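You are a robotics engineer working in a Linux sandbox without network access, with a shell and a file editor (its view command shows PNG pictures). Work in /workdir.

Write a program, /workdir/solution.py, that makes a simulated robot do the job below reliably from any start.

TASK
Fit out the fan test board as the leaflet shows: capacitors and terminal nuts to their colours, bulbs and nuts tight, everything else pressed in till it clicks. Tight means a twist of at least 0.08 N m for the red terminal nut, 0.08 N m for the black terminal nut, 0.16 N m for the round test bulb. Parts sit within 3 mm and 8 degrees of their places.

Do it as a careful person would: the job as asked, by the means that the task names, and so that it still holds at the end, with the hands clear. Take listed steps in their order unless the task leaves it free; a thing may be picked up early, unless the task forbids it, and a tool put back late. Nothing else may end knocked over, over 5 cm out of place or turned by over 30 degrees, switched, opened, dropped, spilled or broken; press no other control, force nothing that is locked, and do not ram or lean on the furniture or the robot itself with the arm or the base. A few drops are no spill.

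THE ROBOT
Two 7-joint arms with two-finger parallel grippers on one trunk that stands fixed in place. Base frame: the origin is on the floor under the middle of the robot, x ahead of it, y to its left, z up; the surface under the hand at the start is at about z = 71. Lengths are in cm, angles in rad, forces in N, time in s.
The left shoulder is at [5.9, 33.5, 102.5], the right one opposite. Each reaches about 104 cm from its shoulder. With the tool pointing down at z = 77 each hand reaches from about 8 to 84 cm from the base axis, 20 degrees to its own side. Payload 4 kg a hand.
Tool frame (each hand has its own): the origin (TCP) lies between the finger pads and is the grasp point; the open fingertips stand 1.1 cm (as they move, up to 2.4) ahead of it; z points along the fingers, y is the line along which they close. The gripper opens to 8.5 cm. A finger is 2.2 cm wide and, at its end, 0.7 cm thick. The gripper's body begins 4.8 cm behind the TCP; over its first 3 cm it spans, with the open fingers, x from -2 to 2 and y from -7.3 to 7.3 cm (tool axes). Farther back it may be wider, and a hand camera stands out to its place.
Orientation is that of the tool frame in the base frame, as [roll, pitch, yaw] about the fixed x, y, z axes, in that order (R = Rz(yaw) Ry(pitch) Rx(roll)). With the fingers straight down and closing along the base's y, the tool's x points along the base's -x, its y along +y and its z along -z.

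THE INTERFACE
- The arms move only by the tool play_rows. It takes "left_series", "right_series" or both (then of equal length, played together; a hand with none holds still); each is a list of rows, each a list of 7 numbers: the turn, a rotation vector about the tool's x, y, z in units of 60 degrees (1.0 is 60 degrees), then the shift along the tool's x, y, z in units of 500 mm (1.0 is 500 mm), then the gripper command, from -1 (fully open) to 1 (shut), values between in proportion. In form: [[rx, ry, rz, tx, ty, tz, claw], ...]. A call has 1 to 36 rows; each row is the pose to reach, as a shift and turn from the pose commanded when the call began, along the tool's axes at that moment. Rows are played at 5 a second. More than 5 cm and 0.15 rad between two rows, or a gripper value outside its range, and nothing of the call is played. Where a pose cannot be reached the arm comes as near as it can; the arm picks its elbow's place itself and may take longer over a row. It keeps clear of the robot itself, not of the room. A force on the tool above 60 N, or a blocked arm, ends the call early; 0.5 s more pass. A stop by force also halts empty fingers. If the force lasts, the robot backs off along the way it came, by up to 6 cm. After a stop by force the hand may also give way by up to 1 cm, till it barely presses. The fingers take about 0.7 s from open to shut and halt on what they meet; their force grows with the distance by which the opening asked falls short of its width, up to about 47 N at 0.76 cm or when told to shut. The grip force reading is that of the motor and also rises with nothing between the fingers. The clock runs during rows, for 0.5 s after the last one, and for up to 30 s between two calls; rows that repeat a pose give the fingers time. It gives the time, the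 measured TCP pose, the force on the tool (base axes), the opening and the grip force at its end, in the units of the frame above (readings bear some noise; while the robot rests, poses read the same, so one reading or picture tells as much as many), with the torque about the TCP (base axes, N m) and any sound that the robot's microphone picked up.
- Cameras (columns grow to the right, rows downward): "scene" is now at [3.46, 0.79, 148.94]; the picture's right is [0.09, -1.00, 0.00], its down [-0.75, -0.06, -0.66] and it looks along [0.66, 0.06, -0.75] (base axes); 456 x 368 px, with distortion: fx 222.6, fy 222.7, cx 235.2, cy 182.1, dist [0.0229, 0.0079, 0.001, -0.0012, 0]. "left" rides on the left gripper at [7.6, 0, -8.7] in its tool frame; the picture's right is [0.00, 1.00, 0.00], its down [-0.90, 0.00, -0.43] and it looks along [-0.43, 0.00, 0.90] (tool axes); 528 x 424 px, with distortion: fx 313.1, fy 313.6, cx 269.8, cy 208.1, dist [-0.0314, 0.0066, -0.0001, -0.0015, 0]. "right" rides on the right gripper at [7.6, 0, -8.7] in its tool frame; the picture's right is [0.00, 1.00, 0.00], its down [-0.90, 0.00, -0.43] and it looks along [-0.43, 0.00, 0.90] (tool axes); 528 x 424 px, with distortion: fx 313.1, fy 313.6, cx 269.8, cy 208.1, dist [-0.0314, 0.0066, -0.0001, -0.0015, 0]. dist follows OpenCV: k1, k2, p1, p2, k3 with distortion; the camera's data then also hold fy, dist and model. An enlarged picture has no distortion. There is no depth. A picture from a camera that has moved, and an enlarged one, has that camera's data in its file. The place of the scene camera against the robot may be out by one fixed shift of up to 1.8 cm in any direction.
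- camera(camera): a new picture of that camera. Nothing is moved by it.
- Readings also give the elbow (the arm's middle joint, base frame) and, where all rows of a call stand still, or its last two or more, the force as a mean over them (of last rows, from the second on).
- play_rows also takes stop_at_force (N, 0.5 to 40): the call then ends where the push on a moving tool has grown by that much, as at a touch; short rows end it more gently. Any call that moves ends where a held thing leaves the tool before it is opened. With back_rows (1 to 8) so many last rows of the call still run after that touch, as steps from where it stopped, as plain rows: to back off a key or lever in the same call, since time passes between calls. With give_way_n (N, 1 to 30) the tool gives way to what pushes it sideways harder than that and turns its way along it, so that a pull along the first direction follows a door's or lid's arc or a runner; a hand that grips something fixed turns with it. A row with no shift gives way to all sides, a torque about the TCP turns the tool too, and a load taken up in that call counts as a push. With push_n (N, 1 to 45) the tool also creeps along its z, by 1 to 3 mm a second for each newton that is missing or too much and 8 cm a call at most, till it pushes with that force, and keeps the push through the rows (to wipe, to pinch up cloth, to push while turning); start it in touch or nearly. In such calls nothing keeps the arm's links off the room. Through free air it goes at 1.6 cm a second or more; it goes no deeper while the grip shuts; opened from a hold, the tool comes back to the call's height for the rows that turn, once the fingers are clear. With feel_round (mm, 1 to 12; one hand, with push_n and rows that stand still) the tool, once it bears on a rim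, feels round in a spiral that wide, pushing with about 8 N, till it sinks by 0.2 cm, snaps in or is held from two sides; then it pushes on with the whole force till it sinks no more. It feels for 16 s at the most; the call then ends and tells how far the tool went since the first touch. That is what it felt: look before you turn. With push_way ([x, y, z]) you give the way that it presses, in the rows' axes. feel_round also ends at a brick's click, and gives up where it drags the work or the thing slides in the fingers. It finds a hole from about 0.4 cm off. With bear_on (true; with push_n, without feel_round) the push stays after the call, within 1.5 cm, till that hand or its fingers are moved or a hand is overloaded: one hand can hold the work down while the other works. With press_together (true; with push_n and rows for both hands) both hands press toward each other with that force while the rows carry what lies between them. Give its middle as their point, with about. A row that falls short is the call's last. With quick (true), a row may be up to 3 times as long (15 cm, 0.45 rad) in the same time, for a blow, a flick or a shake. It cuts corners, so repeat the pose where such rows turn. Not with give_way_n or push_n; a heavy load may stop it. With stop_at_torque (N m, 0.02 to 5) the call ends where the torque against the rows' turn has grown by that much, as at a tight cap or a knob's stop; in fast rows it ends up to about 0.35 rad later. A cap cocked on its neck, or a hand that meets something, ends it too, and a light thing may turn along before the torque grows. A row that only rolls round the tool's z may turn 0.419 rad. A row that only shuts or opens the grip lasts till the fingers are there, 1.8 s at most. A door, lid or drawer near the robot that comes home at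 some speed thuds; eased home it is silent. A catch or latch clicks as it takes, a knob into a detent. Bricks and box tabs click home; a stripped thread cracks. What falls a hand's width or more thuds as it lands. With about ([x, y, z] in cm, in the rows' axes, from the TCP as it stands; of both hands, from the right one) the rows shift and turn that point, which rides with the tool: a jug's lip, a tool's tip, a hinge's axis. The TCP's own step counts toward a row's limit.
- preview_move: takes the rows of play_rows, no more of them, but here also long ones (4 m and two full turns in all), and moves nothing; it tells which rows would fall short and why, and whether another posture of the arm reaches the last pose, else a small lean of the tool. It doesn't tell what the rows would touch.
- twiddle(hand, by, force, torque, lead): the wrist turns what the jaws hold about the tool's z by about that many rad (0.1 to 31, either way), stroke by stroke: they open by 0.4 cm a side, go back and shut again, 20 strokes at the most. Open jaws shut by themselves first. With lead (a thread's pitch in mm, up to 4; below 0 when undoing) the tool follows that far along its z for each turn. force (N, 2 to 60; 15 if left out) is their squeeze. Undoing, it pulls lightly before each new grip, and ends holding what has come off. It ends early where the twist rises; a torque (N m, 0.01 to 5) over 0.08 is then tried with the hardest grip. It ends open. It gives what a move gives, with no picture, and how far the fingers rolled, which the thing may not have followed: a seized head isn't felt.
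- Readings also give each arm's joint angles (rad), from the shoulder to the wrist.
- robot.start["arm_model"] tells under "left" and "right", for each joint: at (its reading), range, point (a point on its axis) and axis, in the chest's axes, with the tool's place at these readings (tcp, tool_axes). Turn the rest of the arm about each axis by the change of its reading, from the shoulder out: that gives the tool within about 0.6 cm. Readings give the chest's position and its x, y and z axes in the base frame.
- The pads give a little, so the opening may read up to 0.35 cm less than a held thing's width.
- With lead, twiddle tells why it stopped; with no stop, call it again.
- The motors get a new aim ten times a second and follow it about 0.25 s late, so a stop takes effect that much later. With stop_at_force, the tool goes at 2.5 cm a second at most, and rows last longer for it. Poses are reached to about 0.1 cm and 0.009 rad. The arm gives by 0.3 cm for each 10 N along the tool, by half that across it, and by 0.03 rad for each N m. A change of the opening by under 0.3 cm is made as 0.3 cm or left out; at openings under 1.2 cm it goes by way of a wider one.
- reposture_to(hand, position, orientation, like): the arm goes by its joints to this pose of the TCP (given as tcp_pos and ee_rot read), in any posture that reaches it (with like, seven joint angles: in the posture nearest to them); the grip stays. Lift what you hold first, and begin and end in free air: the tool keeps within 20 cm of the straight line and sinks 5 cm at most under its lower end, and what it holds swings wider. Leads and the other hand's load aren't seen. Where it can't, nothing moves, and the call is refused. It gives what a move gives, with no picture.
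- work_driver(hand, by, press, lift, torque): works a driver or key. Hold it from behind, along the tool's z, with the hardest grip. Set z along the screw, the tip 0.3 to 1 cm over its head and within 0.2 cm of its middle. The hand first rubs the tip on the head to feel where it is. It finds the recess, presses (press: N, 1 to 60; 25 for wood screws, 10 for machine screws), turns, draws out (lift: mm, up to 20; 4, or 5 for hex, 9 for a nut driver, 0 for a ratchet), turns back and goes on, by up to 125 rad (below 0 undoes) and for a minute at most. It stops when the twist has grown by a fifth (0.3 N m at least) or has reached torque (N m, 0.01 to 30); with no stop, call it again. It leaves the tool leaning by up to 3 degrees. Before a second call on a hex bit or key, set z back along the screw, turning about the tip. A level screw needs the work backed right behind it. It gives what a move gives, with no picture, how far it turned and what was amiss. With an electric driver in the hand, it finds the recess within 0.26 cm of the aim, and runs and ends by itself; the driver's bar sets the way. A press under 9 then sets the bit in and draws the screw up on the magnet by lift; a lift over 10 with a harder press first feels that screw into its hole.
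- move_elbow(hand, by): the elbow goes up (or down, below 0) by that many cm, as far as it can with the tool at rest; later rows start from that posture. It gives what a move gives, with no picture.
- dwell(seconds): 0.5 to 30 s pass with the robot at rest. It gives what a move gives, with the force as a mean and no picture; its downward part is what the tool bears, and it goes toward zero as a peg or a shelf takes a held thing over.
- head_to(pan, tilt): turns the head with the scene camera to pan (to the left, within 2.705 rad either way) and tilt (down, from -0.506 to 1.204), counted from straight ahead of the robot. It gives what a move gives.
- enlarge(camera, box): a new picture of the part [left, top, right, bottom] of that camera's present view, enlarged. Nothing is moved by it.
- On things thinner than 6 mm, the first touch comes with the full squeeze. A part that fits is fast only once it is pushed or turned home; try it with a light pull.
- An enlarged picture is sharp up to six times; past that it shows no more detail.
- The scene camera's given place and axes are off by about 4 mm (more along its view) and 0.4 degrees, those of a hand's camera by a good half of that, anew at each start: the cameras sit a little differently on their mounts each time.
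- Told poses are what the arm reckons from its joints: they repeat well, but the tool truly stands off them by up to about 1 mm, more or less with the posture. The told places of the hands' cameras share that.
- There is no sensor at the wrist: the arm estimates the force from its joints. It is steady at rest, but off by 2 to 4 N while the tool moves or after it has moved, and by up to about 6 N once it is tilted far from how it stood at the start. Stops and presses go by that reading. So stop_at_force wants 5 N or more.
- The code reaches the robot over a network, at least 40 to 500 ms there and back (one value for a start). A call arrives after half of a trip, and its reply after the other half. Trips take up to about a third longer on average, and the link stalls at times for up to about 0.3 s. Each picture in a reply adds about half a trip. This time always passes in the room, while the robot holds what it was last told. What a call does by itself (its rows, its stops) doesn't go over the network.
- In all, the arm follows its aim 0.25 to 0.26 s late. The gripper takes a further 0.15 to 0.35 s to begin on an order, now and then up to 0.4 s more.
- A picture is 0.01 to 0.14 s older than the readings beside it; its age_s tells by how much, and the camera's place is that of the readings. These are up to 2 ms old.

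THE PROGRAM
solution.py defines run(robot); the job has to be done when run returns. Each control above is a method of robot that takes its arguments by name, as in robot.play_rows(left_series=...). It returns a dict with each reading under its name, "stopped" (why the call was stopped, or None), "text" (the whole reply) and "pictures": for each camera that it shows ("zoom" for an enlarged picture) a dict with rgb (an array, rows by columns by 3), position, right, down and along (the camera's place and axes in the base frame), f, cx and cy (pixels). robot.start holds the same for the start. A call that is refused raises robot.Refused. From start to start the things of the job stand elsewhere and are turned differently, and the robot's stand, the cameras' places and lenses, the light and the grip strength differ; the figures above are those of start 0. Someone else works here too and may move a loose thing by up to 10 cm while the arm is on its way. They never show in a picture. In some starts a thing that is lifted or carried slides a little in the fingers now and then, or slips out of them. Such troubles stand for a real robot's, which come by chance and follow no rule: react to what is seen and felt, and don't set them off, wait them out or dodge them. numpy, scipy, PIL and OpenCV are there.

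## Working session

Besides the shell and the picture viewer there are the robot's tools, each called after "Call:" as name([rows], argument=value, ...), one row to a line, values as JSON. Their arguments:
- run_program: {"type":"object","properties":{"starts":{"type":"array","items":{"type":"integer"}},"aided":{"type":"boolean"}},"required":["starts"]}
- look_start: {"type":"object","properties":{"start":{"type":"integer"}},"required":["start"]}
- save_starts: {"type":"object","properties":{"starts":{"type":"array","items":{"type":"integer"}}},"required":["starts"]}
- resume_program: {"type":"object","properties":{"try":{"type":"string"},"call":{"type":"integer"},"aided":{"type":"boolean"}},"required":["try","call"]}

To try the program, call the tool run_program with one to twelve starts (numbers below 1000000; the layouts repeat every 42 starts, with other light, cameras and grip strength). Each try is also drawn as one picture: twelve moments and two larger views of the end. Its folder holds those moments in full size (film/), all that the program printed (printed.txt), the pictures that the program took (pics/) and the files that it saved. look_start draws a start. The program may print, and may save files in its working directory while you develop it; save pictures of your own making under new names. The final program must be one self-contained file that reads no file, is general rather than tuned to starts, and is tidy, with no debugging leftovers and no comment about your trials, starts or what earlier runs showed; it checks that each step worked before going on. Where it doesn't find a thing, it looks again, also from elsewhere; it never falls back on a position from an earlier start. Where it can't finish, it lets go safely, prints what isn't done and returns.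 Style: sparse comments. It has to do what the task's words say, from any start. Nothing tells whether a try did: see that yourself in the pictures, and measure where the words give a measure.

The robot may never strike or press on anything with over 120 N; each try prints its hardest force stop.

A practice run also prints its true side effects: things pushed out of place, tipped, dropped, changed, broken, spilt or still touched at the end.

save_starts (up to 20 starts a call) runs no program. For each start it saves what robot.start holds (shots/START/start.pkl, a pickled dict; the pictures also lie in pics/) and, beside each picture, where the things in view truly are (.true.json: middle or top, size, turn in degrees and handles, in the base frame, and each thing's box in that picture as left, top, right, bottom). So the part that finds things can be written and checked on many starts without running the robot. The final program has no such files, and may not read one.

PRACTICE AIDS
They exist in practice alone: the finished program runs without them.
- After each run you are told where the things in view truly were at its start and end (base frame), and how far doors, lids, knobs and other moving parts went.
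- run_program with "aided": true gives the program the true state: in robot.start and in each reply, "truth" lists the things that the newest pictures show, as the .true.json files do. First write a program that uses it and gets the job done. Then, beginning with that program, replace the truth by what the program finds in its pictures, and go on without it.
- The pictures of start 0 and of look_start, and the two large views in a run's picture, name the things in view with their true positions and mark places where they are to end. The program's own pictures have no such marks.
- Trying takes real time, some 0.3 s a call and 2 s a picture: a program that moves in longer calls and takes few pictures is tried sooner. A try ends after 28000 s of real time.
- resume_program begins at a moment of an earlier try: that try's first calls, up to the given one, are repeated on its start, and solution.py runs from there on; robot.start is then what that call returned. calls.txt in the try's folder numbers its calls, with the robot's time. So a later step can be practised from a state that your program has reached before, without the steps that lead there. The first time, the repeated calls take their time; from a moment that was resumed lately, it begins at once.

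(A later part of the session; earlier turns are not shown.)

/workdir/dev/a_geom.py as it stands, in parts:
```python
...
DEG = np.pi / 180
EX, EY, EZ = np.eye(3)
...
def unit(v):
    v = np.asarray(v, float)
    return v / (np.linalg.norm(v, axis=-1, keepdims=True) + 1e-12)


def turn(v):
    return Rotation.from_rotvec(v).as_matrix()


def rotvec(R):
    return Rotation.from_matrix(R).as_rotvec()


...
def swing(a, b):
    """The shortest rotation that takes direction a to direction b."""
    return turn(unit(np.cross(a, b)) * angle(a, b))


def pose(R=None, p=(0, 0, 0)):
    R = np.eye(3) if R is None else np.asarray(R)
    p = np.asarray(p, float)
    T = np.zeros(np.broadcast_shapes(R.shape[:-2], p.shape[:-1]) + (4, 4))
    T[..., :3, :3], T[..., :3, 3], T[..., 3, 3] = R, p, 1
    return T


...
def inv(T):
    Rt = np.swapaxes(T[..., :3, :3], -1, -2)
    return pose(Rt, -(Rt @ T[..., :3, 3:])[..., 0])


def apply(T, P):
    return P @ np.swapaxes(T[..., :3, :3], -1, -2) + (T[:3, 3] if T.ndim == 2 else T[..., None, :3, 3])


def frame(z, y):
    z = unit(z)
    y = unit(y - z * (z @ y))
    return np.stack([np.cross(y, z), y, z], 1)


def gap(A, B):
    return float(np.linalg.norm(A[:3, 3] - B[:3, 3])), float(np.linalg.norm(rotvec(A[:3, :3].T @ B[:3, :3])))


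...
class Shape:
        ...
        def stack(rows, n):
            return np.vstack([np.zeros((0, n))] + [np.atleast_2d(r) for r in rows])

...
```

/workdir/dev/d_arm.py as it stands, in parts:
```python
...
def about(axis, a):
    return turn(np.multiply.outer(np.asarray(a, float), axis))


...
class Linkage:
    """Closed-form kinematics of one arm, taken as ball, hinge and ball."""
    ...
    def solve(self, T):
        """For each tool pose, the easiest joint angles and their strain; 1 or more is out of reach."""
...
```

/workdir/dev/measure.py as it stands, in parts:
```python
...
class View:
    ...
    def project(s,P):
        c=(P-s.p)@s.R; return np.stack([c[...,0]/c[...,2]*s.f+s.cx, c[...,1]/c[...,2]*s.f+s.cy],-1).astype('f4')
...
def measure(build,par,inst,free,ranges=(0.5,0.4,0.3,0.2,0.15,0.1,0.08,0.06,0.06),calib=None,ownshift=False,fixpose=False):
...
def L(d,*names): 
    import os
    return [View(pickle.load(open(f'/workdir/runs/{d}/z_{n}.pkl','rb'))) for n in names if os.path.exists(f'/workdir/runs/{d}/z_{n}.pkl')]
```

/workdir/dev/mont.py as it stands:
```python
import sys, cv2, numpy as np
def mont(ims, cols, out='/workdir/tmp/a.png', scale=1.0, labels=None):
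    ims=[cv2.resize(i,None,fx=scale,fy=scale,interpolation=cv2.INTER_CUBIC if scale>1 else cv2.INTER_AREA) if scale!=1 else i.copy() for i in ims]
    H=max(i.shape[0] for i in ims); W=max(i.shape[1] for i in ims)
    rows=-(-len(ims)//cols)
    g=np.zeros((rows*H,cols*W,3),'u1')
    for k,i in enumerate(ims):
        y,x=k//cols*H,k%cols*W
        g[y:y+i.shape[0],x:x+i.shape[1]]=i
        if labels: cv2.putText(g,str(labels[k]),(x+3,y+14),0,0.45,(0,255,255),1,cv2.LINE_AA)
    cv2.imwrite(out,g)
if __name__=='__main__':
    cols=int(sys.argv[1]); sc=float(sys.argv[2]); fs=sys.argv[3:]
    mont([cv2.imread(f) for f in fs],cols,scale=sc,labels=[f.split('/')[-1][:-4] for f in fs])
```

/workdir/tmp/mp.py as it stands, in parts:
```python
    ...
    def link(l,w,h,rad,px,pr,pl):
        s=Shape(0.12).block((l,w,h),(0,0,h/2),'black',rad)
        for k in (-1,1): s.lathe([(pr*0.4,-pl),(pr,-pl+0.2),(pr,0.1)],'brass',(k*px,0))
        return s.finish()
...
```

View /workdir/tmp/a.png

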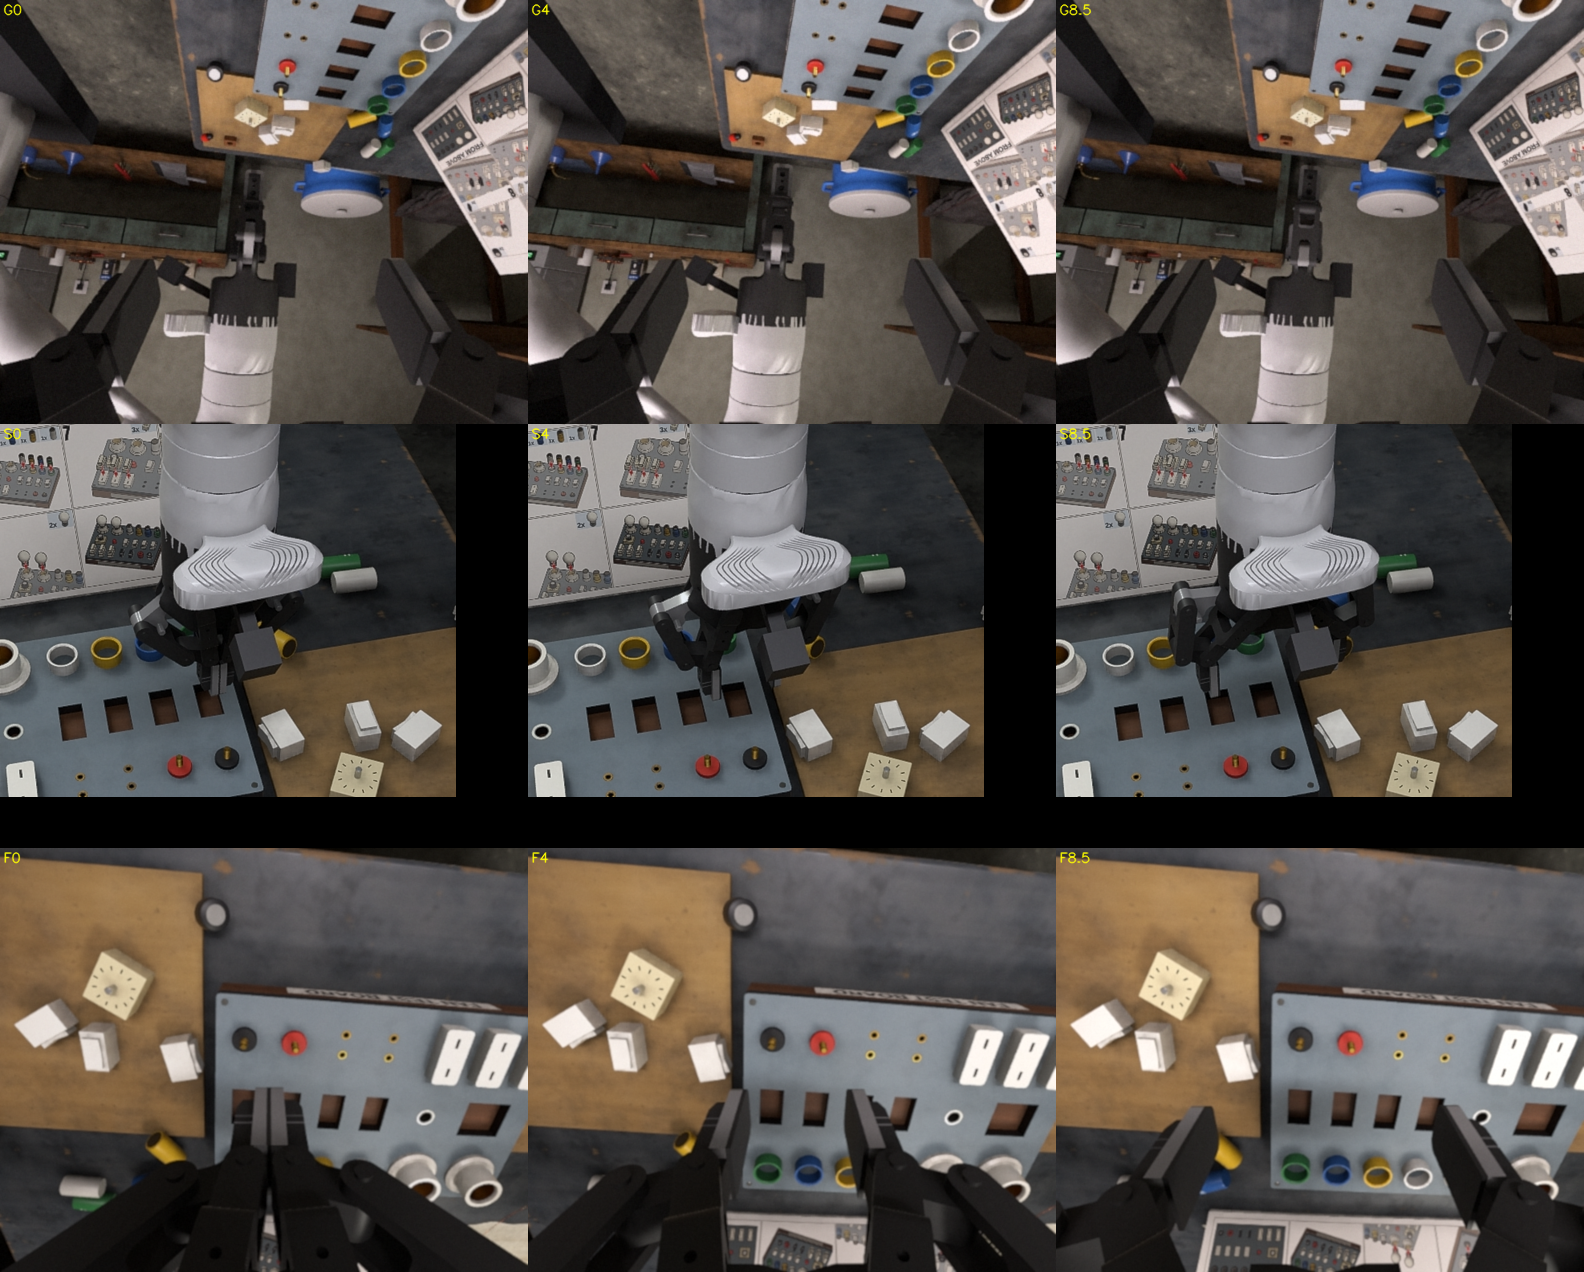

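```bash
cd /workdir; cat > tmp/hand.py <<'EOF'
import sys; sys.path.insert(0,'/workdir/dev')
from measure import *
def tip(w): return 1.08+0.95*(np.sqrt(5.715**2-(w/2-0.49)**2)-4.30)
def bar(a,b,wx,t):
    a,b=np.array([0,*a]),np.array([0,*b]); 
    return (wx,t,np.linalg.norm(b-a)+t*0.6),(a+b)/2,frame(b-a,np.cross(b-a,EX))
def boxes(w):
    h,t=w/2,tip(w); out=[]; I=np.eye(3)
    ang=(8.5-w)/8.5*0.8-0.12
    for s in(-1,1):
        out.append(((2.2,0.75,3.75),(0,s*(h+0.375),t-1.875),I))
        out.append(((1.5,0.7,2.6),(0,s*(h+1.05),t-3.0),I))
        out.append(bar((s*(h+0.9),t-4.2),(s*(h+2.57),t-5.1),2.7,1.5))
        out.append(bar((s*(h+0.8),t-4.5),(s*1.32,-7.76),3.9,1.2))
        k=(s*(3.06+3.17*np.cos(ang)),-8.36+3.17*np.sin(ang))
        out.append(bar((s*(h+2.57),t-5.1),k,2.7,1.4))
        out.append(bar(k,(s*3.06,-8.36),2.0,1.4))
    out.append(((4.0,7.5,4),(0,0,-8.6),I))
    out.append(((7.6,7.6,5),(0,0,-11.4),I))
    out.append(((8.6,8.6,16),(0,0,-22),I))
    out.append(((2.6,2.6,2.6),(8.2,0,-9.9),turn([0,-0.445,0])))
    out.append(((4.6,1.2,1.0),(5.4,0,-11.6),turn([0,-0.5,0])))
    out.append(((4.4,9.2,2.6),(6,0,-15.4),I))
    out.append(((2.2,3.6,3.8),(-4.9,0,-10),I))
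    return out
CAM=pose(np.array([[0,1,0],[-0.9026,0,-0.4304],[-0.4304,0,0.9026]]).T,[7.6,0,-8.7])
ims=[]
for w,n in((8.5,'8.5'),(4,'4'),(0,'0')):
    F,G,S=L('006_start0','F'+n,'G'+n,'S'+n)
    T=pose(F.R,F.p)@inv(CAM)
    for v,crop,sc in((G,(140,150,330,380),2.6),(S,(100,80,340,310),2.6),(F,(0,200,300,424),2.2)):
        im=(255*(v.rgb[crop[1]:crop[3],crop[0]:crop[2],::-1]/255.)**0.5).astype('u1'); im=cv2.resize(im,None,fx=sc,fy=sc,interpolation=cv2.INTER_CUBIC)
        for size,c,R in boxes(w)[:(12 if v is F else 99)]:
            C=np.array(list(itertools.product((-1,1),repeat=3)))*size/2@R.T+c
            uv=(v.project(apply(T,C))-crop[:2]+.5)*sc-.5
            if np.abs(uv).max()<5000: cv2.polylines(im,[cv2.convexHull(uv.astype('i4'))],True,(0,255,0),1)
        ims.append(im)
mont(ims,3,scale=0.85)
EOF
python3 tmp/hand.py
```

```text
Traceback (most recent call last):
  File "/workdir/tmp/hand.py", line 29, in <module>
    F,G,S=L('006_start0','F'+n,'G'+n,'S'+n)
          ~^^^^^^^^^^^^^^^^^^^^^^^^^^^^^^^^
  File "/workdir/dev/measure.py", line 83, in L
    return [View(pickle.load(open(f'/workdir/runs/{d}/z_{n}.pkl','rb'))) for n in names if os.path.exists(f'/workdir/runs/{d}/z_{n}.pkl')]
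            ~~~~^^^^^^^^^^^^^^^^^^^^^^^^^^^^^^^^^^^^^^^^^^^^^^^^^^^^^^^^
  File "/workdir/dev/measure.py", line 7, in __init__
    s.f,s.cx,s.cy=p['f'],p['cx'],p['cy']; assert 'dist' not in p
                                                 ^^^^^^^^^^^^^^^
AssertionError
```

View /workdir/tmp/a.png

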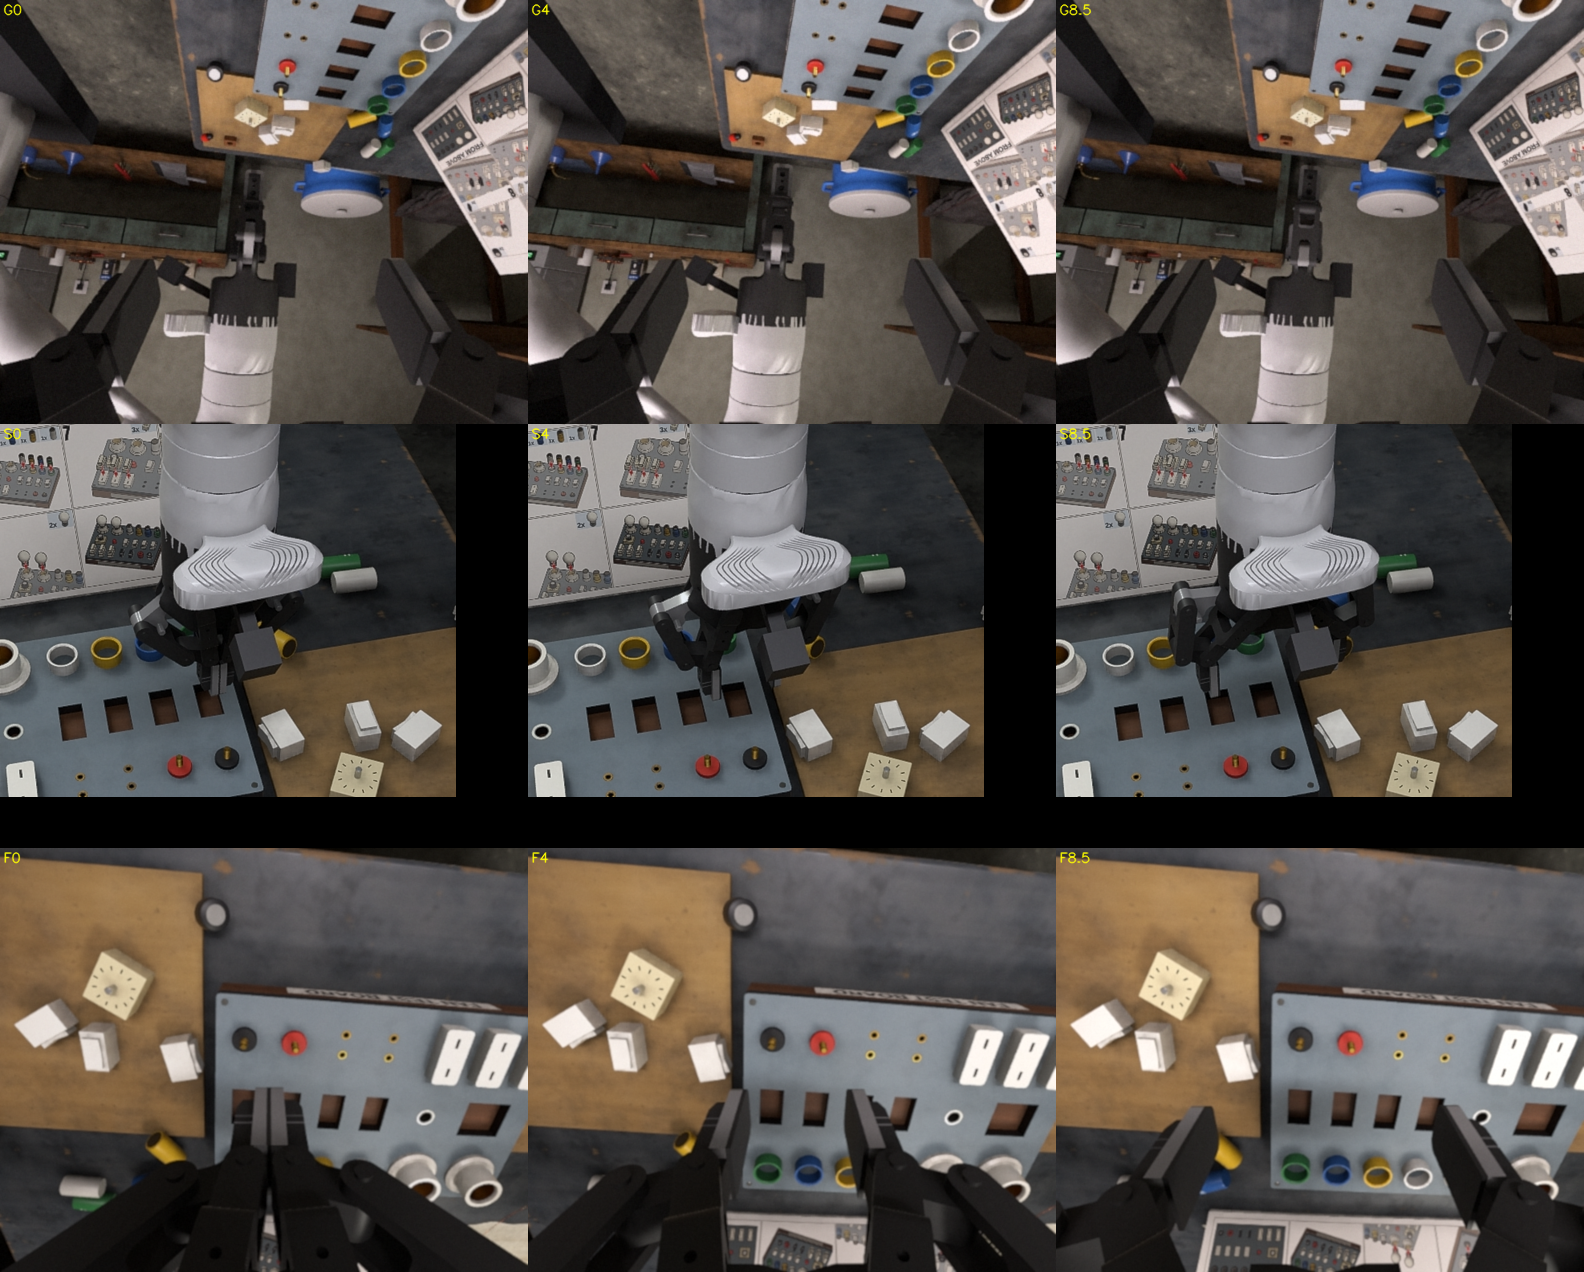

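```bash
cd /workdir; python3 - <<'EOF'
s=open('dev/measure.py').read()
s=s.replace("; assert 'dist' not in p","\n        if 'dist' in p: s.rgb=cv2.undistort(s.rgb,np.array([[s.f,0,s.cx],[0,p['fy'],s.cy],[0,0,1]]),np.array(p['dist']),None,np.array([[s.f,0,s.cx],[0,s.f,s.cy],[0,0,1]]))")
open('dev/measure.py','w').write(s)
EOF
python3 tmp/hand.py && echo ok
```

```text
ok
```

View /workdir/tmp/a.png

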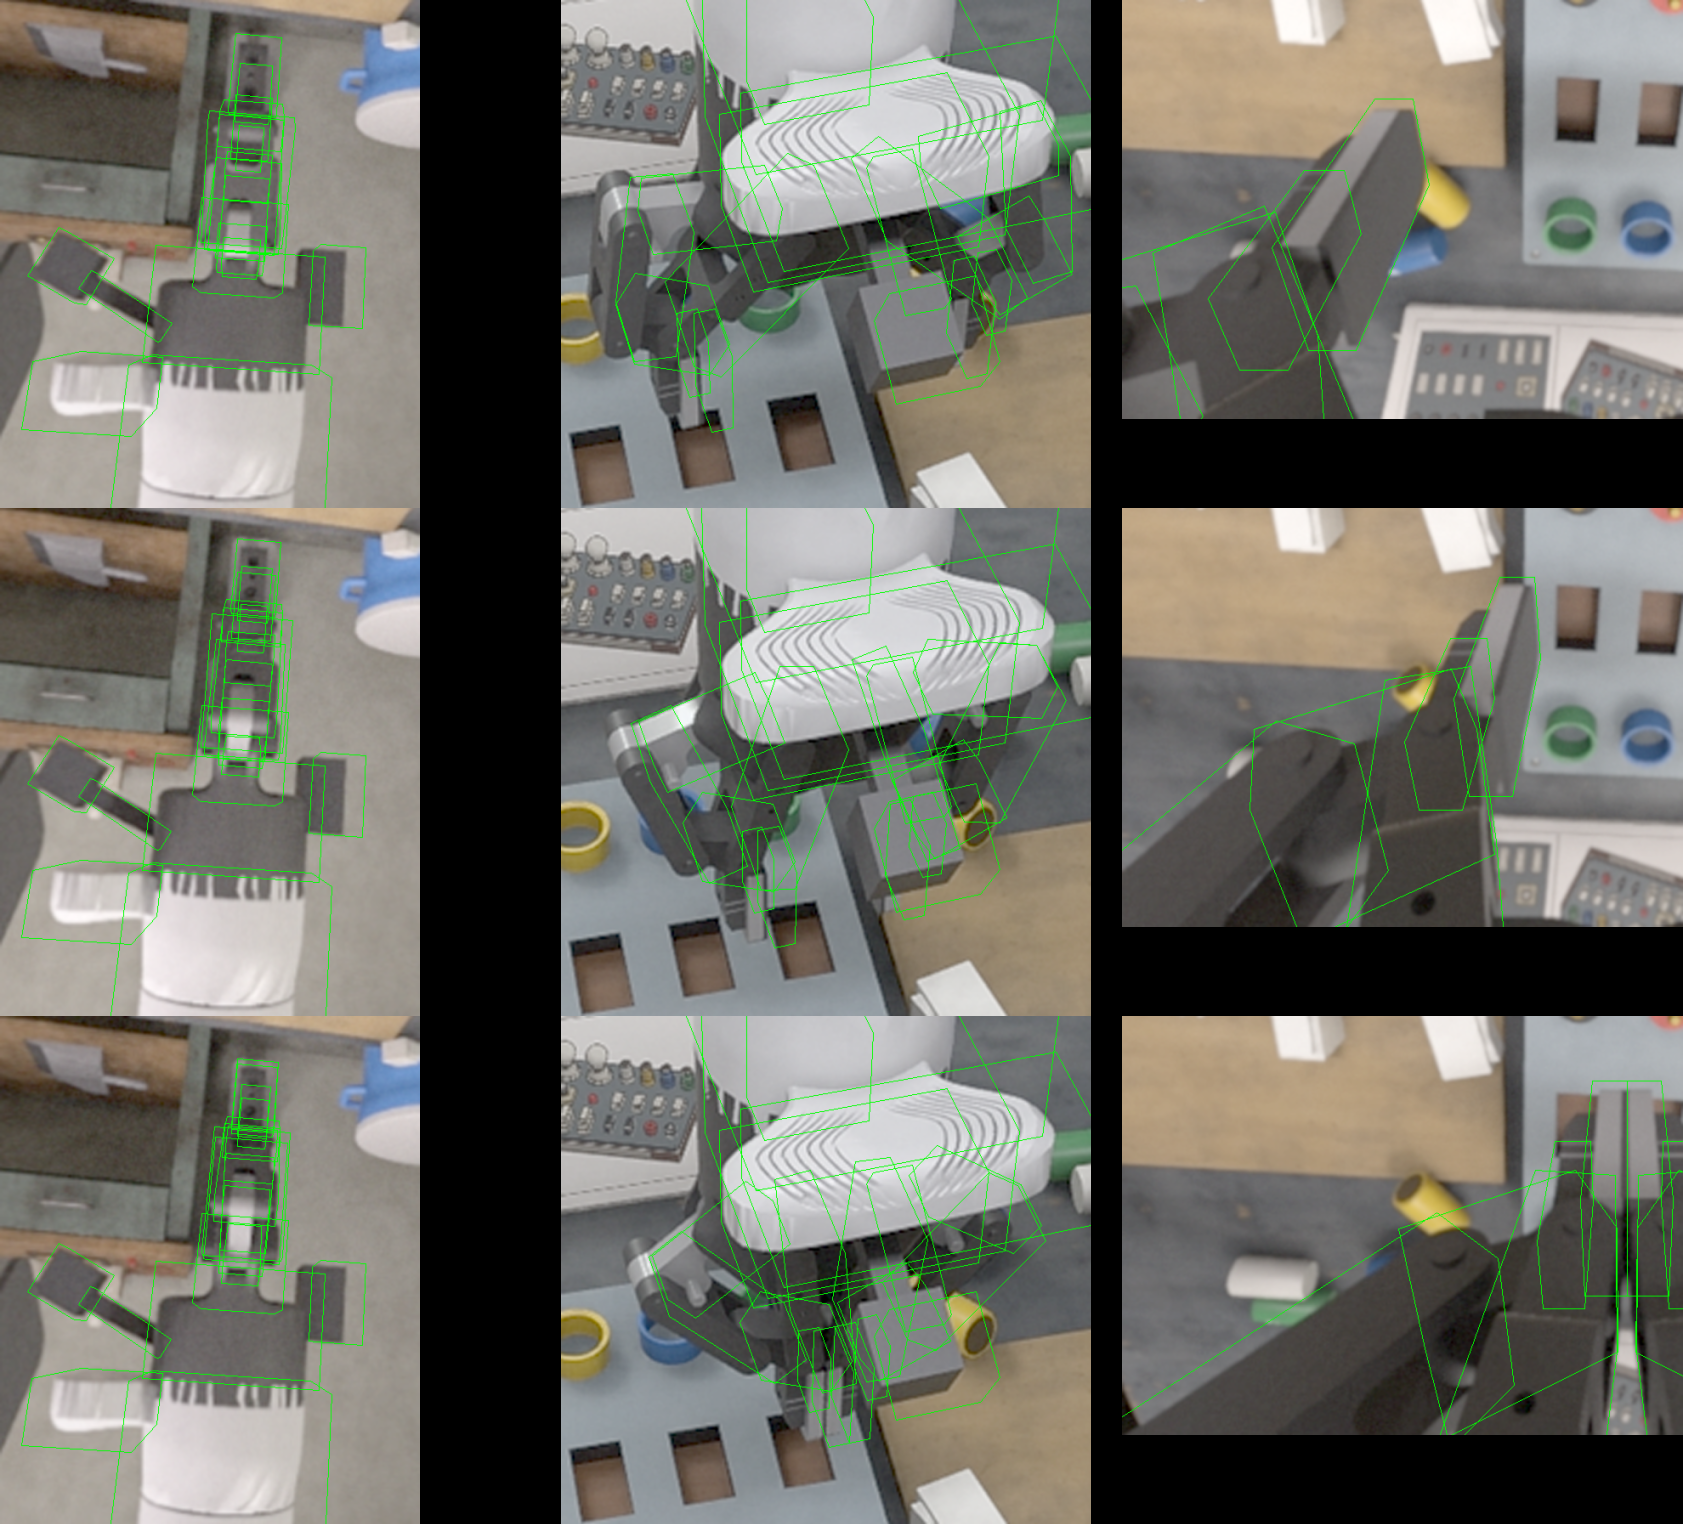

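```bash
cd /workdir; cat > dev/mk.sh <<'EOF'
#!/bin/bash
# usage: mk.sh file... -> solution.py
cd /workdir; cat "$@" > solution.py; python3 -m py_compile solution.py && wc -l solution.py
EOF
chmod +x dev/mk.sh
cat > tmp/surv.py <<'EOF'

import pickle,sys,os,time
FLIP=np.diag([1.,-1,-1])
class Arm:
    def __init__(s,robot,side,state):
        s.robot,s.side,s.state=robot,side,state
        s.link=Linkage(robot.start['arm_model'][side],np.array(robot.start['chest position']))
        p=robot.start['pictures'][side]
        s.mount=inv(s.T)@pose(turn(rotvec(np.stack([p['right'],p['down'],p['along']],1))),p['position'])
        s.claw=-1.
    @property
    def T(s): return pose(Rotation.from_euler('xyz',s.state[s.side+'_ee_rot']).as_matrix(),s.state[s.side+'_tcp_pos'])
    @property
    def q(s): return np.array(s.state[s.side+'_joint angles'])
    def play(s,poses):
        for i in range(0,len(poses),36):
            st=inv(s.T)@np.array(poses[i:i+36])
            rows=np.c_[rotvec(st[:,:3,:3])/(np.pi/3),st[:,:3,3]/50,np.full(len(st),s.claw)]
            r=s.robot.play_rows(**{s.side+'_series':rows.tolist()}); s.state.update(r)
            ex={k:v for k,v in r.items() if 'reach' in k}
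            if r['stopped'] or ex: print(s.side,r['stopped'],ex); break
    def travel(s,goal):
        A=s.T; tilt=rotvec(swing(A[:3,2],goal[:3,2])); tw=rotvec(A[:3,:3].T@turn(-tilt)@goal[:3,:3])[2]
        best=None
        for twist in (tw,tw-np.sign(tw)*2*np.pi):
            n=int(max(1,np.ceil(np.hypot(np.linalg.norm(tilt),twist)/0.135),np.ceil(gap(A,goal)[0]/4.5)))
            t=np.arange(n+1)/n
            P=pose(turn(t[:,None]*tilt)@A[:3,:3]@about(EZ,t*twist),A[:3,3]+t[:,None]*(goal[:3,3]-A[:3,3]))
            q7=np.unwrap(np.r_[s.q[6],s.link.solve(P)[0][:,6]])
            if best is None or abs(q7[-1])<best[0]: best=abs(q7[-1]),P[1:]
        s.play(best[1])
    def viewpoint(s,eye,target,prefer):
        R=swing(EZ,unit(target-eye))@about(EZ,np.arange(36)*10*DEG)@swing([0,-0.25,1],EZ)
        tools=pose(R,eye)@inv(s.mount); st=s.link.solve(tools)[1]
        k=(st*2+np.arccos((tools[:,:3,0]@prefer[:,0]).clip(-1,1))+10*(st>0.9)).argmin()
        return tools[k],st[k]
def run(robot):
    sys.stdout=open('log.txt','w',buffering=1); print(os.cpu_count(),os.uname(),os.getcwd(),time.time())
    state=dict(robot.start); L,R=Arm(robot,'left',state),Arm(robot,'right',state)
    B=np.array([t for t in robot.start['truth'] if 'board' in t['name']][0]['centre']); B[2]=71
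    data={'start':robot.start,'views':[],'truth':[]}
    def keep(arm,tag,zoom=True):
        r=robot.camera(camera=arm.side); data['truth'].append(r['truth'])
        pics=[r['pictures'][arm.side]]
        if zoom: pics+=[robot.enlarge(camera=arm.side,box=b)['pictures']['zoom'] for b in([0,0,290,240],[238,0,528,240])]
        data['views'].append(dict(side=arm.side,tag=tag,T=arm.T,q=arm.q,pics=pics,t=state['time']))
    def go(arm,e,t,roll=0,h=37):
        T,st=arm.viewpoint(B+[*e,h],B+[*t,0],about(EZ,roll*DEG)@FLIP); arm.travel(T)
        print(arm.side,e,t,'strain',st.round(2),'gap',np.round(gap(arm.T,T),3),arm.q,arm.link.solve(T)[0][0].round(2),state['time'])
        keep(arm,(e,t,roll))
    L.travel(pose(FLIP,[38,46,100]))
    for e,t,roll in [((-20,-30),(-9,-30),0),((-4,-42),(-7,-32),0),((3,-40),(11,-32),0),((-8,-32),(11,-30),0),((1,-20),(10,-28),0),((1,-26),(-7,-28),0),((-12,-12),(-11,-18),0),((-8,-8),(0,0),70),((-8,-2),(0,0),-70)]: go(R,e,t,roll)
    R.travel(pose(FLIP,[38,-46,100]))
    data['scene']=robot.enlarge(camera='scene',box=[130,70,360,255])['pictures']['zoom']
    R.travel(pose(turn([0,-1.1,0])@FLIP,[45,-64,112])); robot.head_to(pan=1.15,tilt=0.85); robot.camera(camera='scene'); robot.camera(camera='right')
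    for e,t,roll in [((-20,30),(-9,30),0),((-4,42),(-7,32),0),((1,26),(-7,28),0),((-10,24),(4,28),0),((-12,12),(-11,18),0),((-8,8),(0,0),-70),((-8,2),(0,0),70)]: go(L,e,t,roll)
    pickle.dump(data,open('survey.pkl','wb')); print(time.time())
EOF
dev/mk.sh dev/a_geom.py dev/d_arm.py tmp/surv.py; df -h /workdir | tail -1
```

```text
380 solution.py
/dev/vda        252G  1.7G   80G   3% /
```

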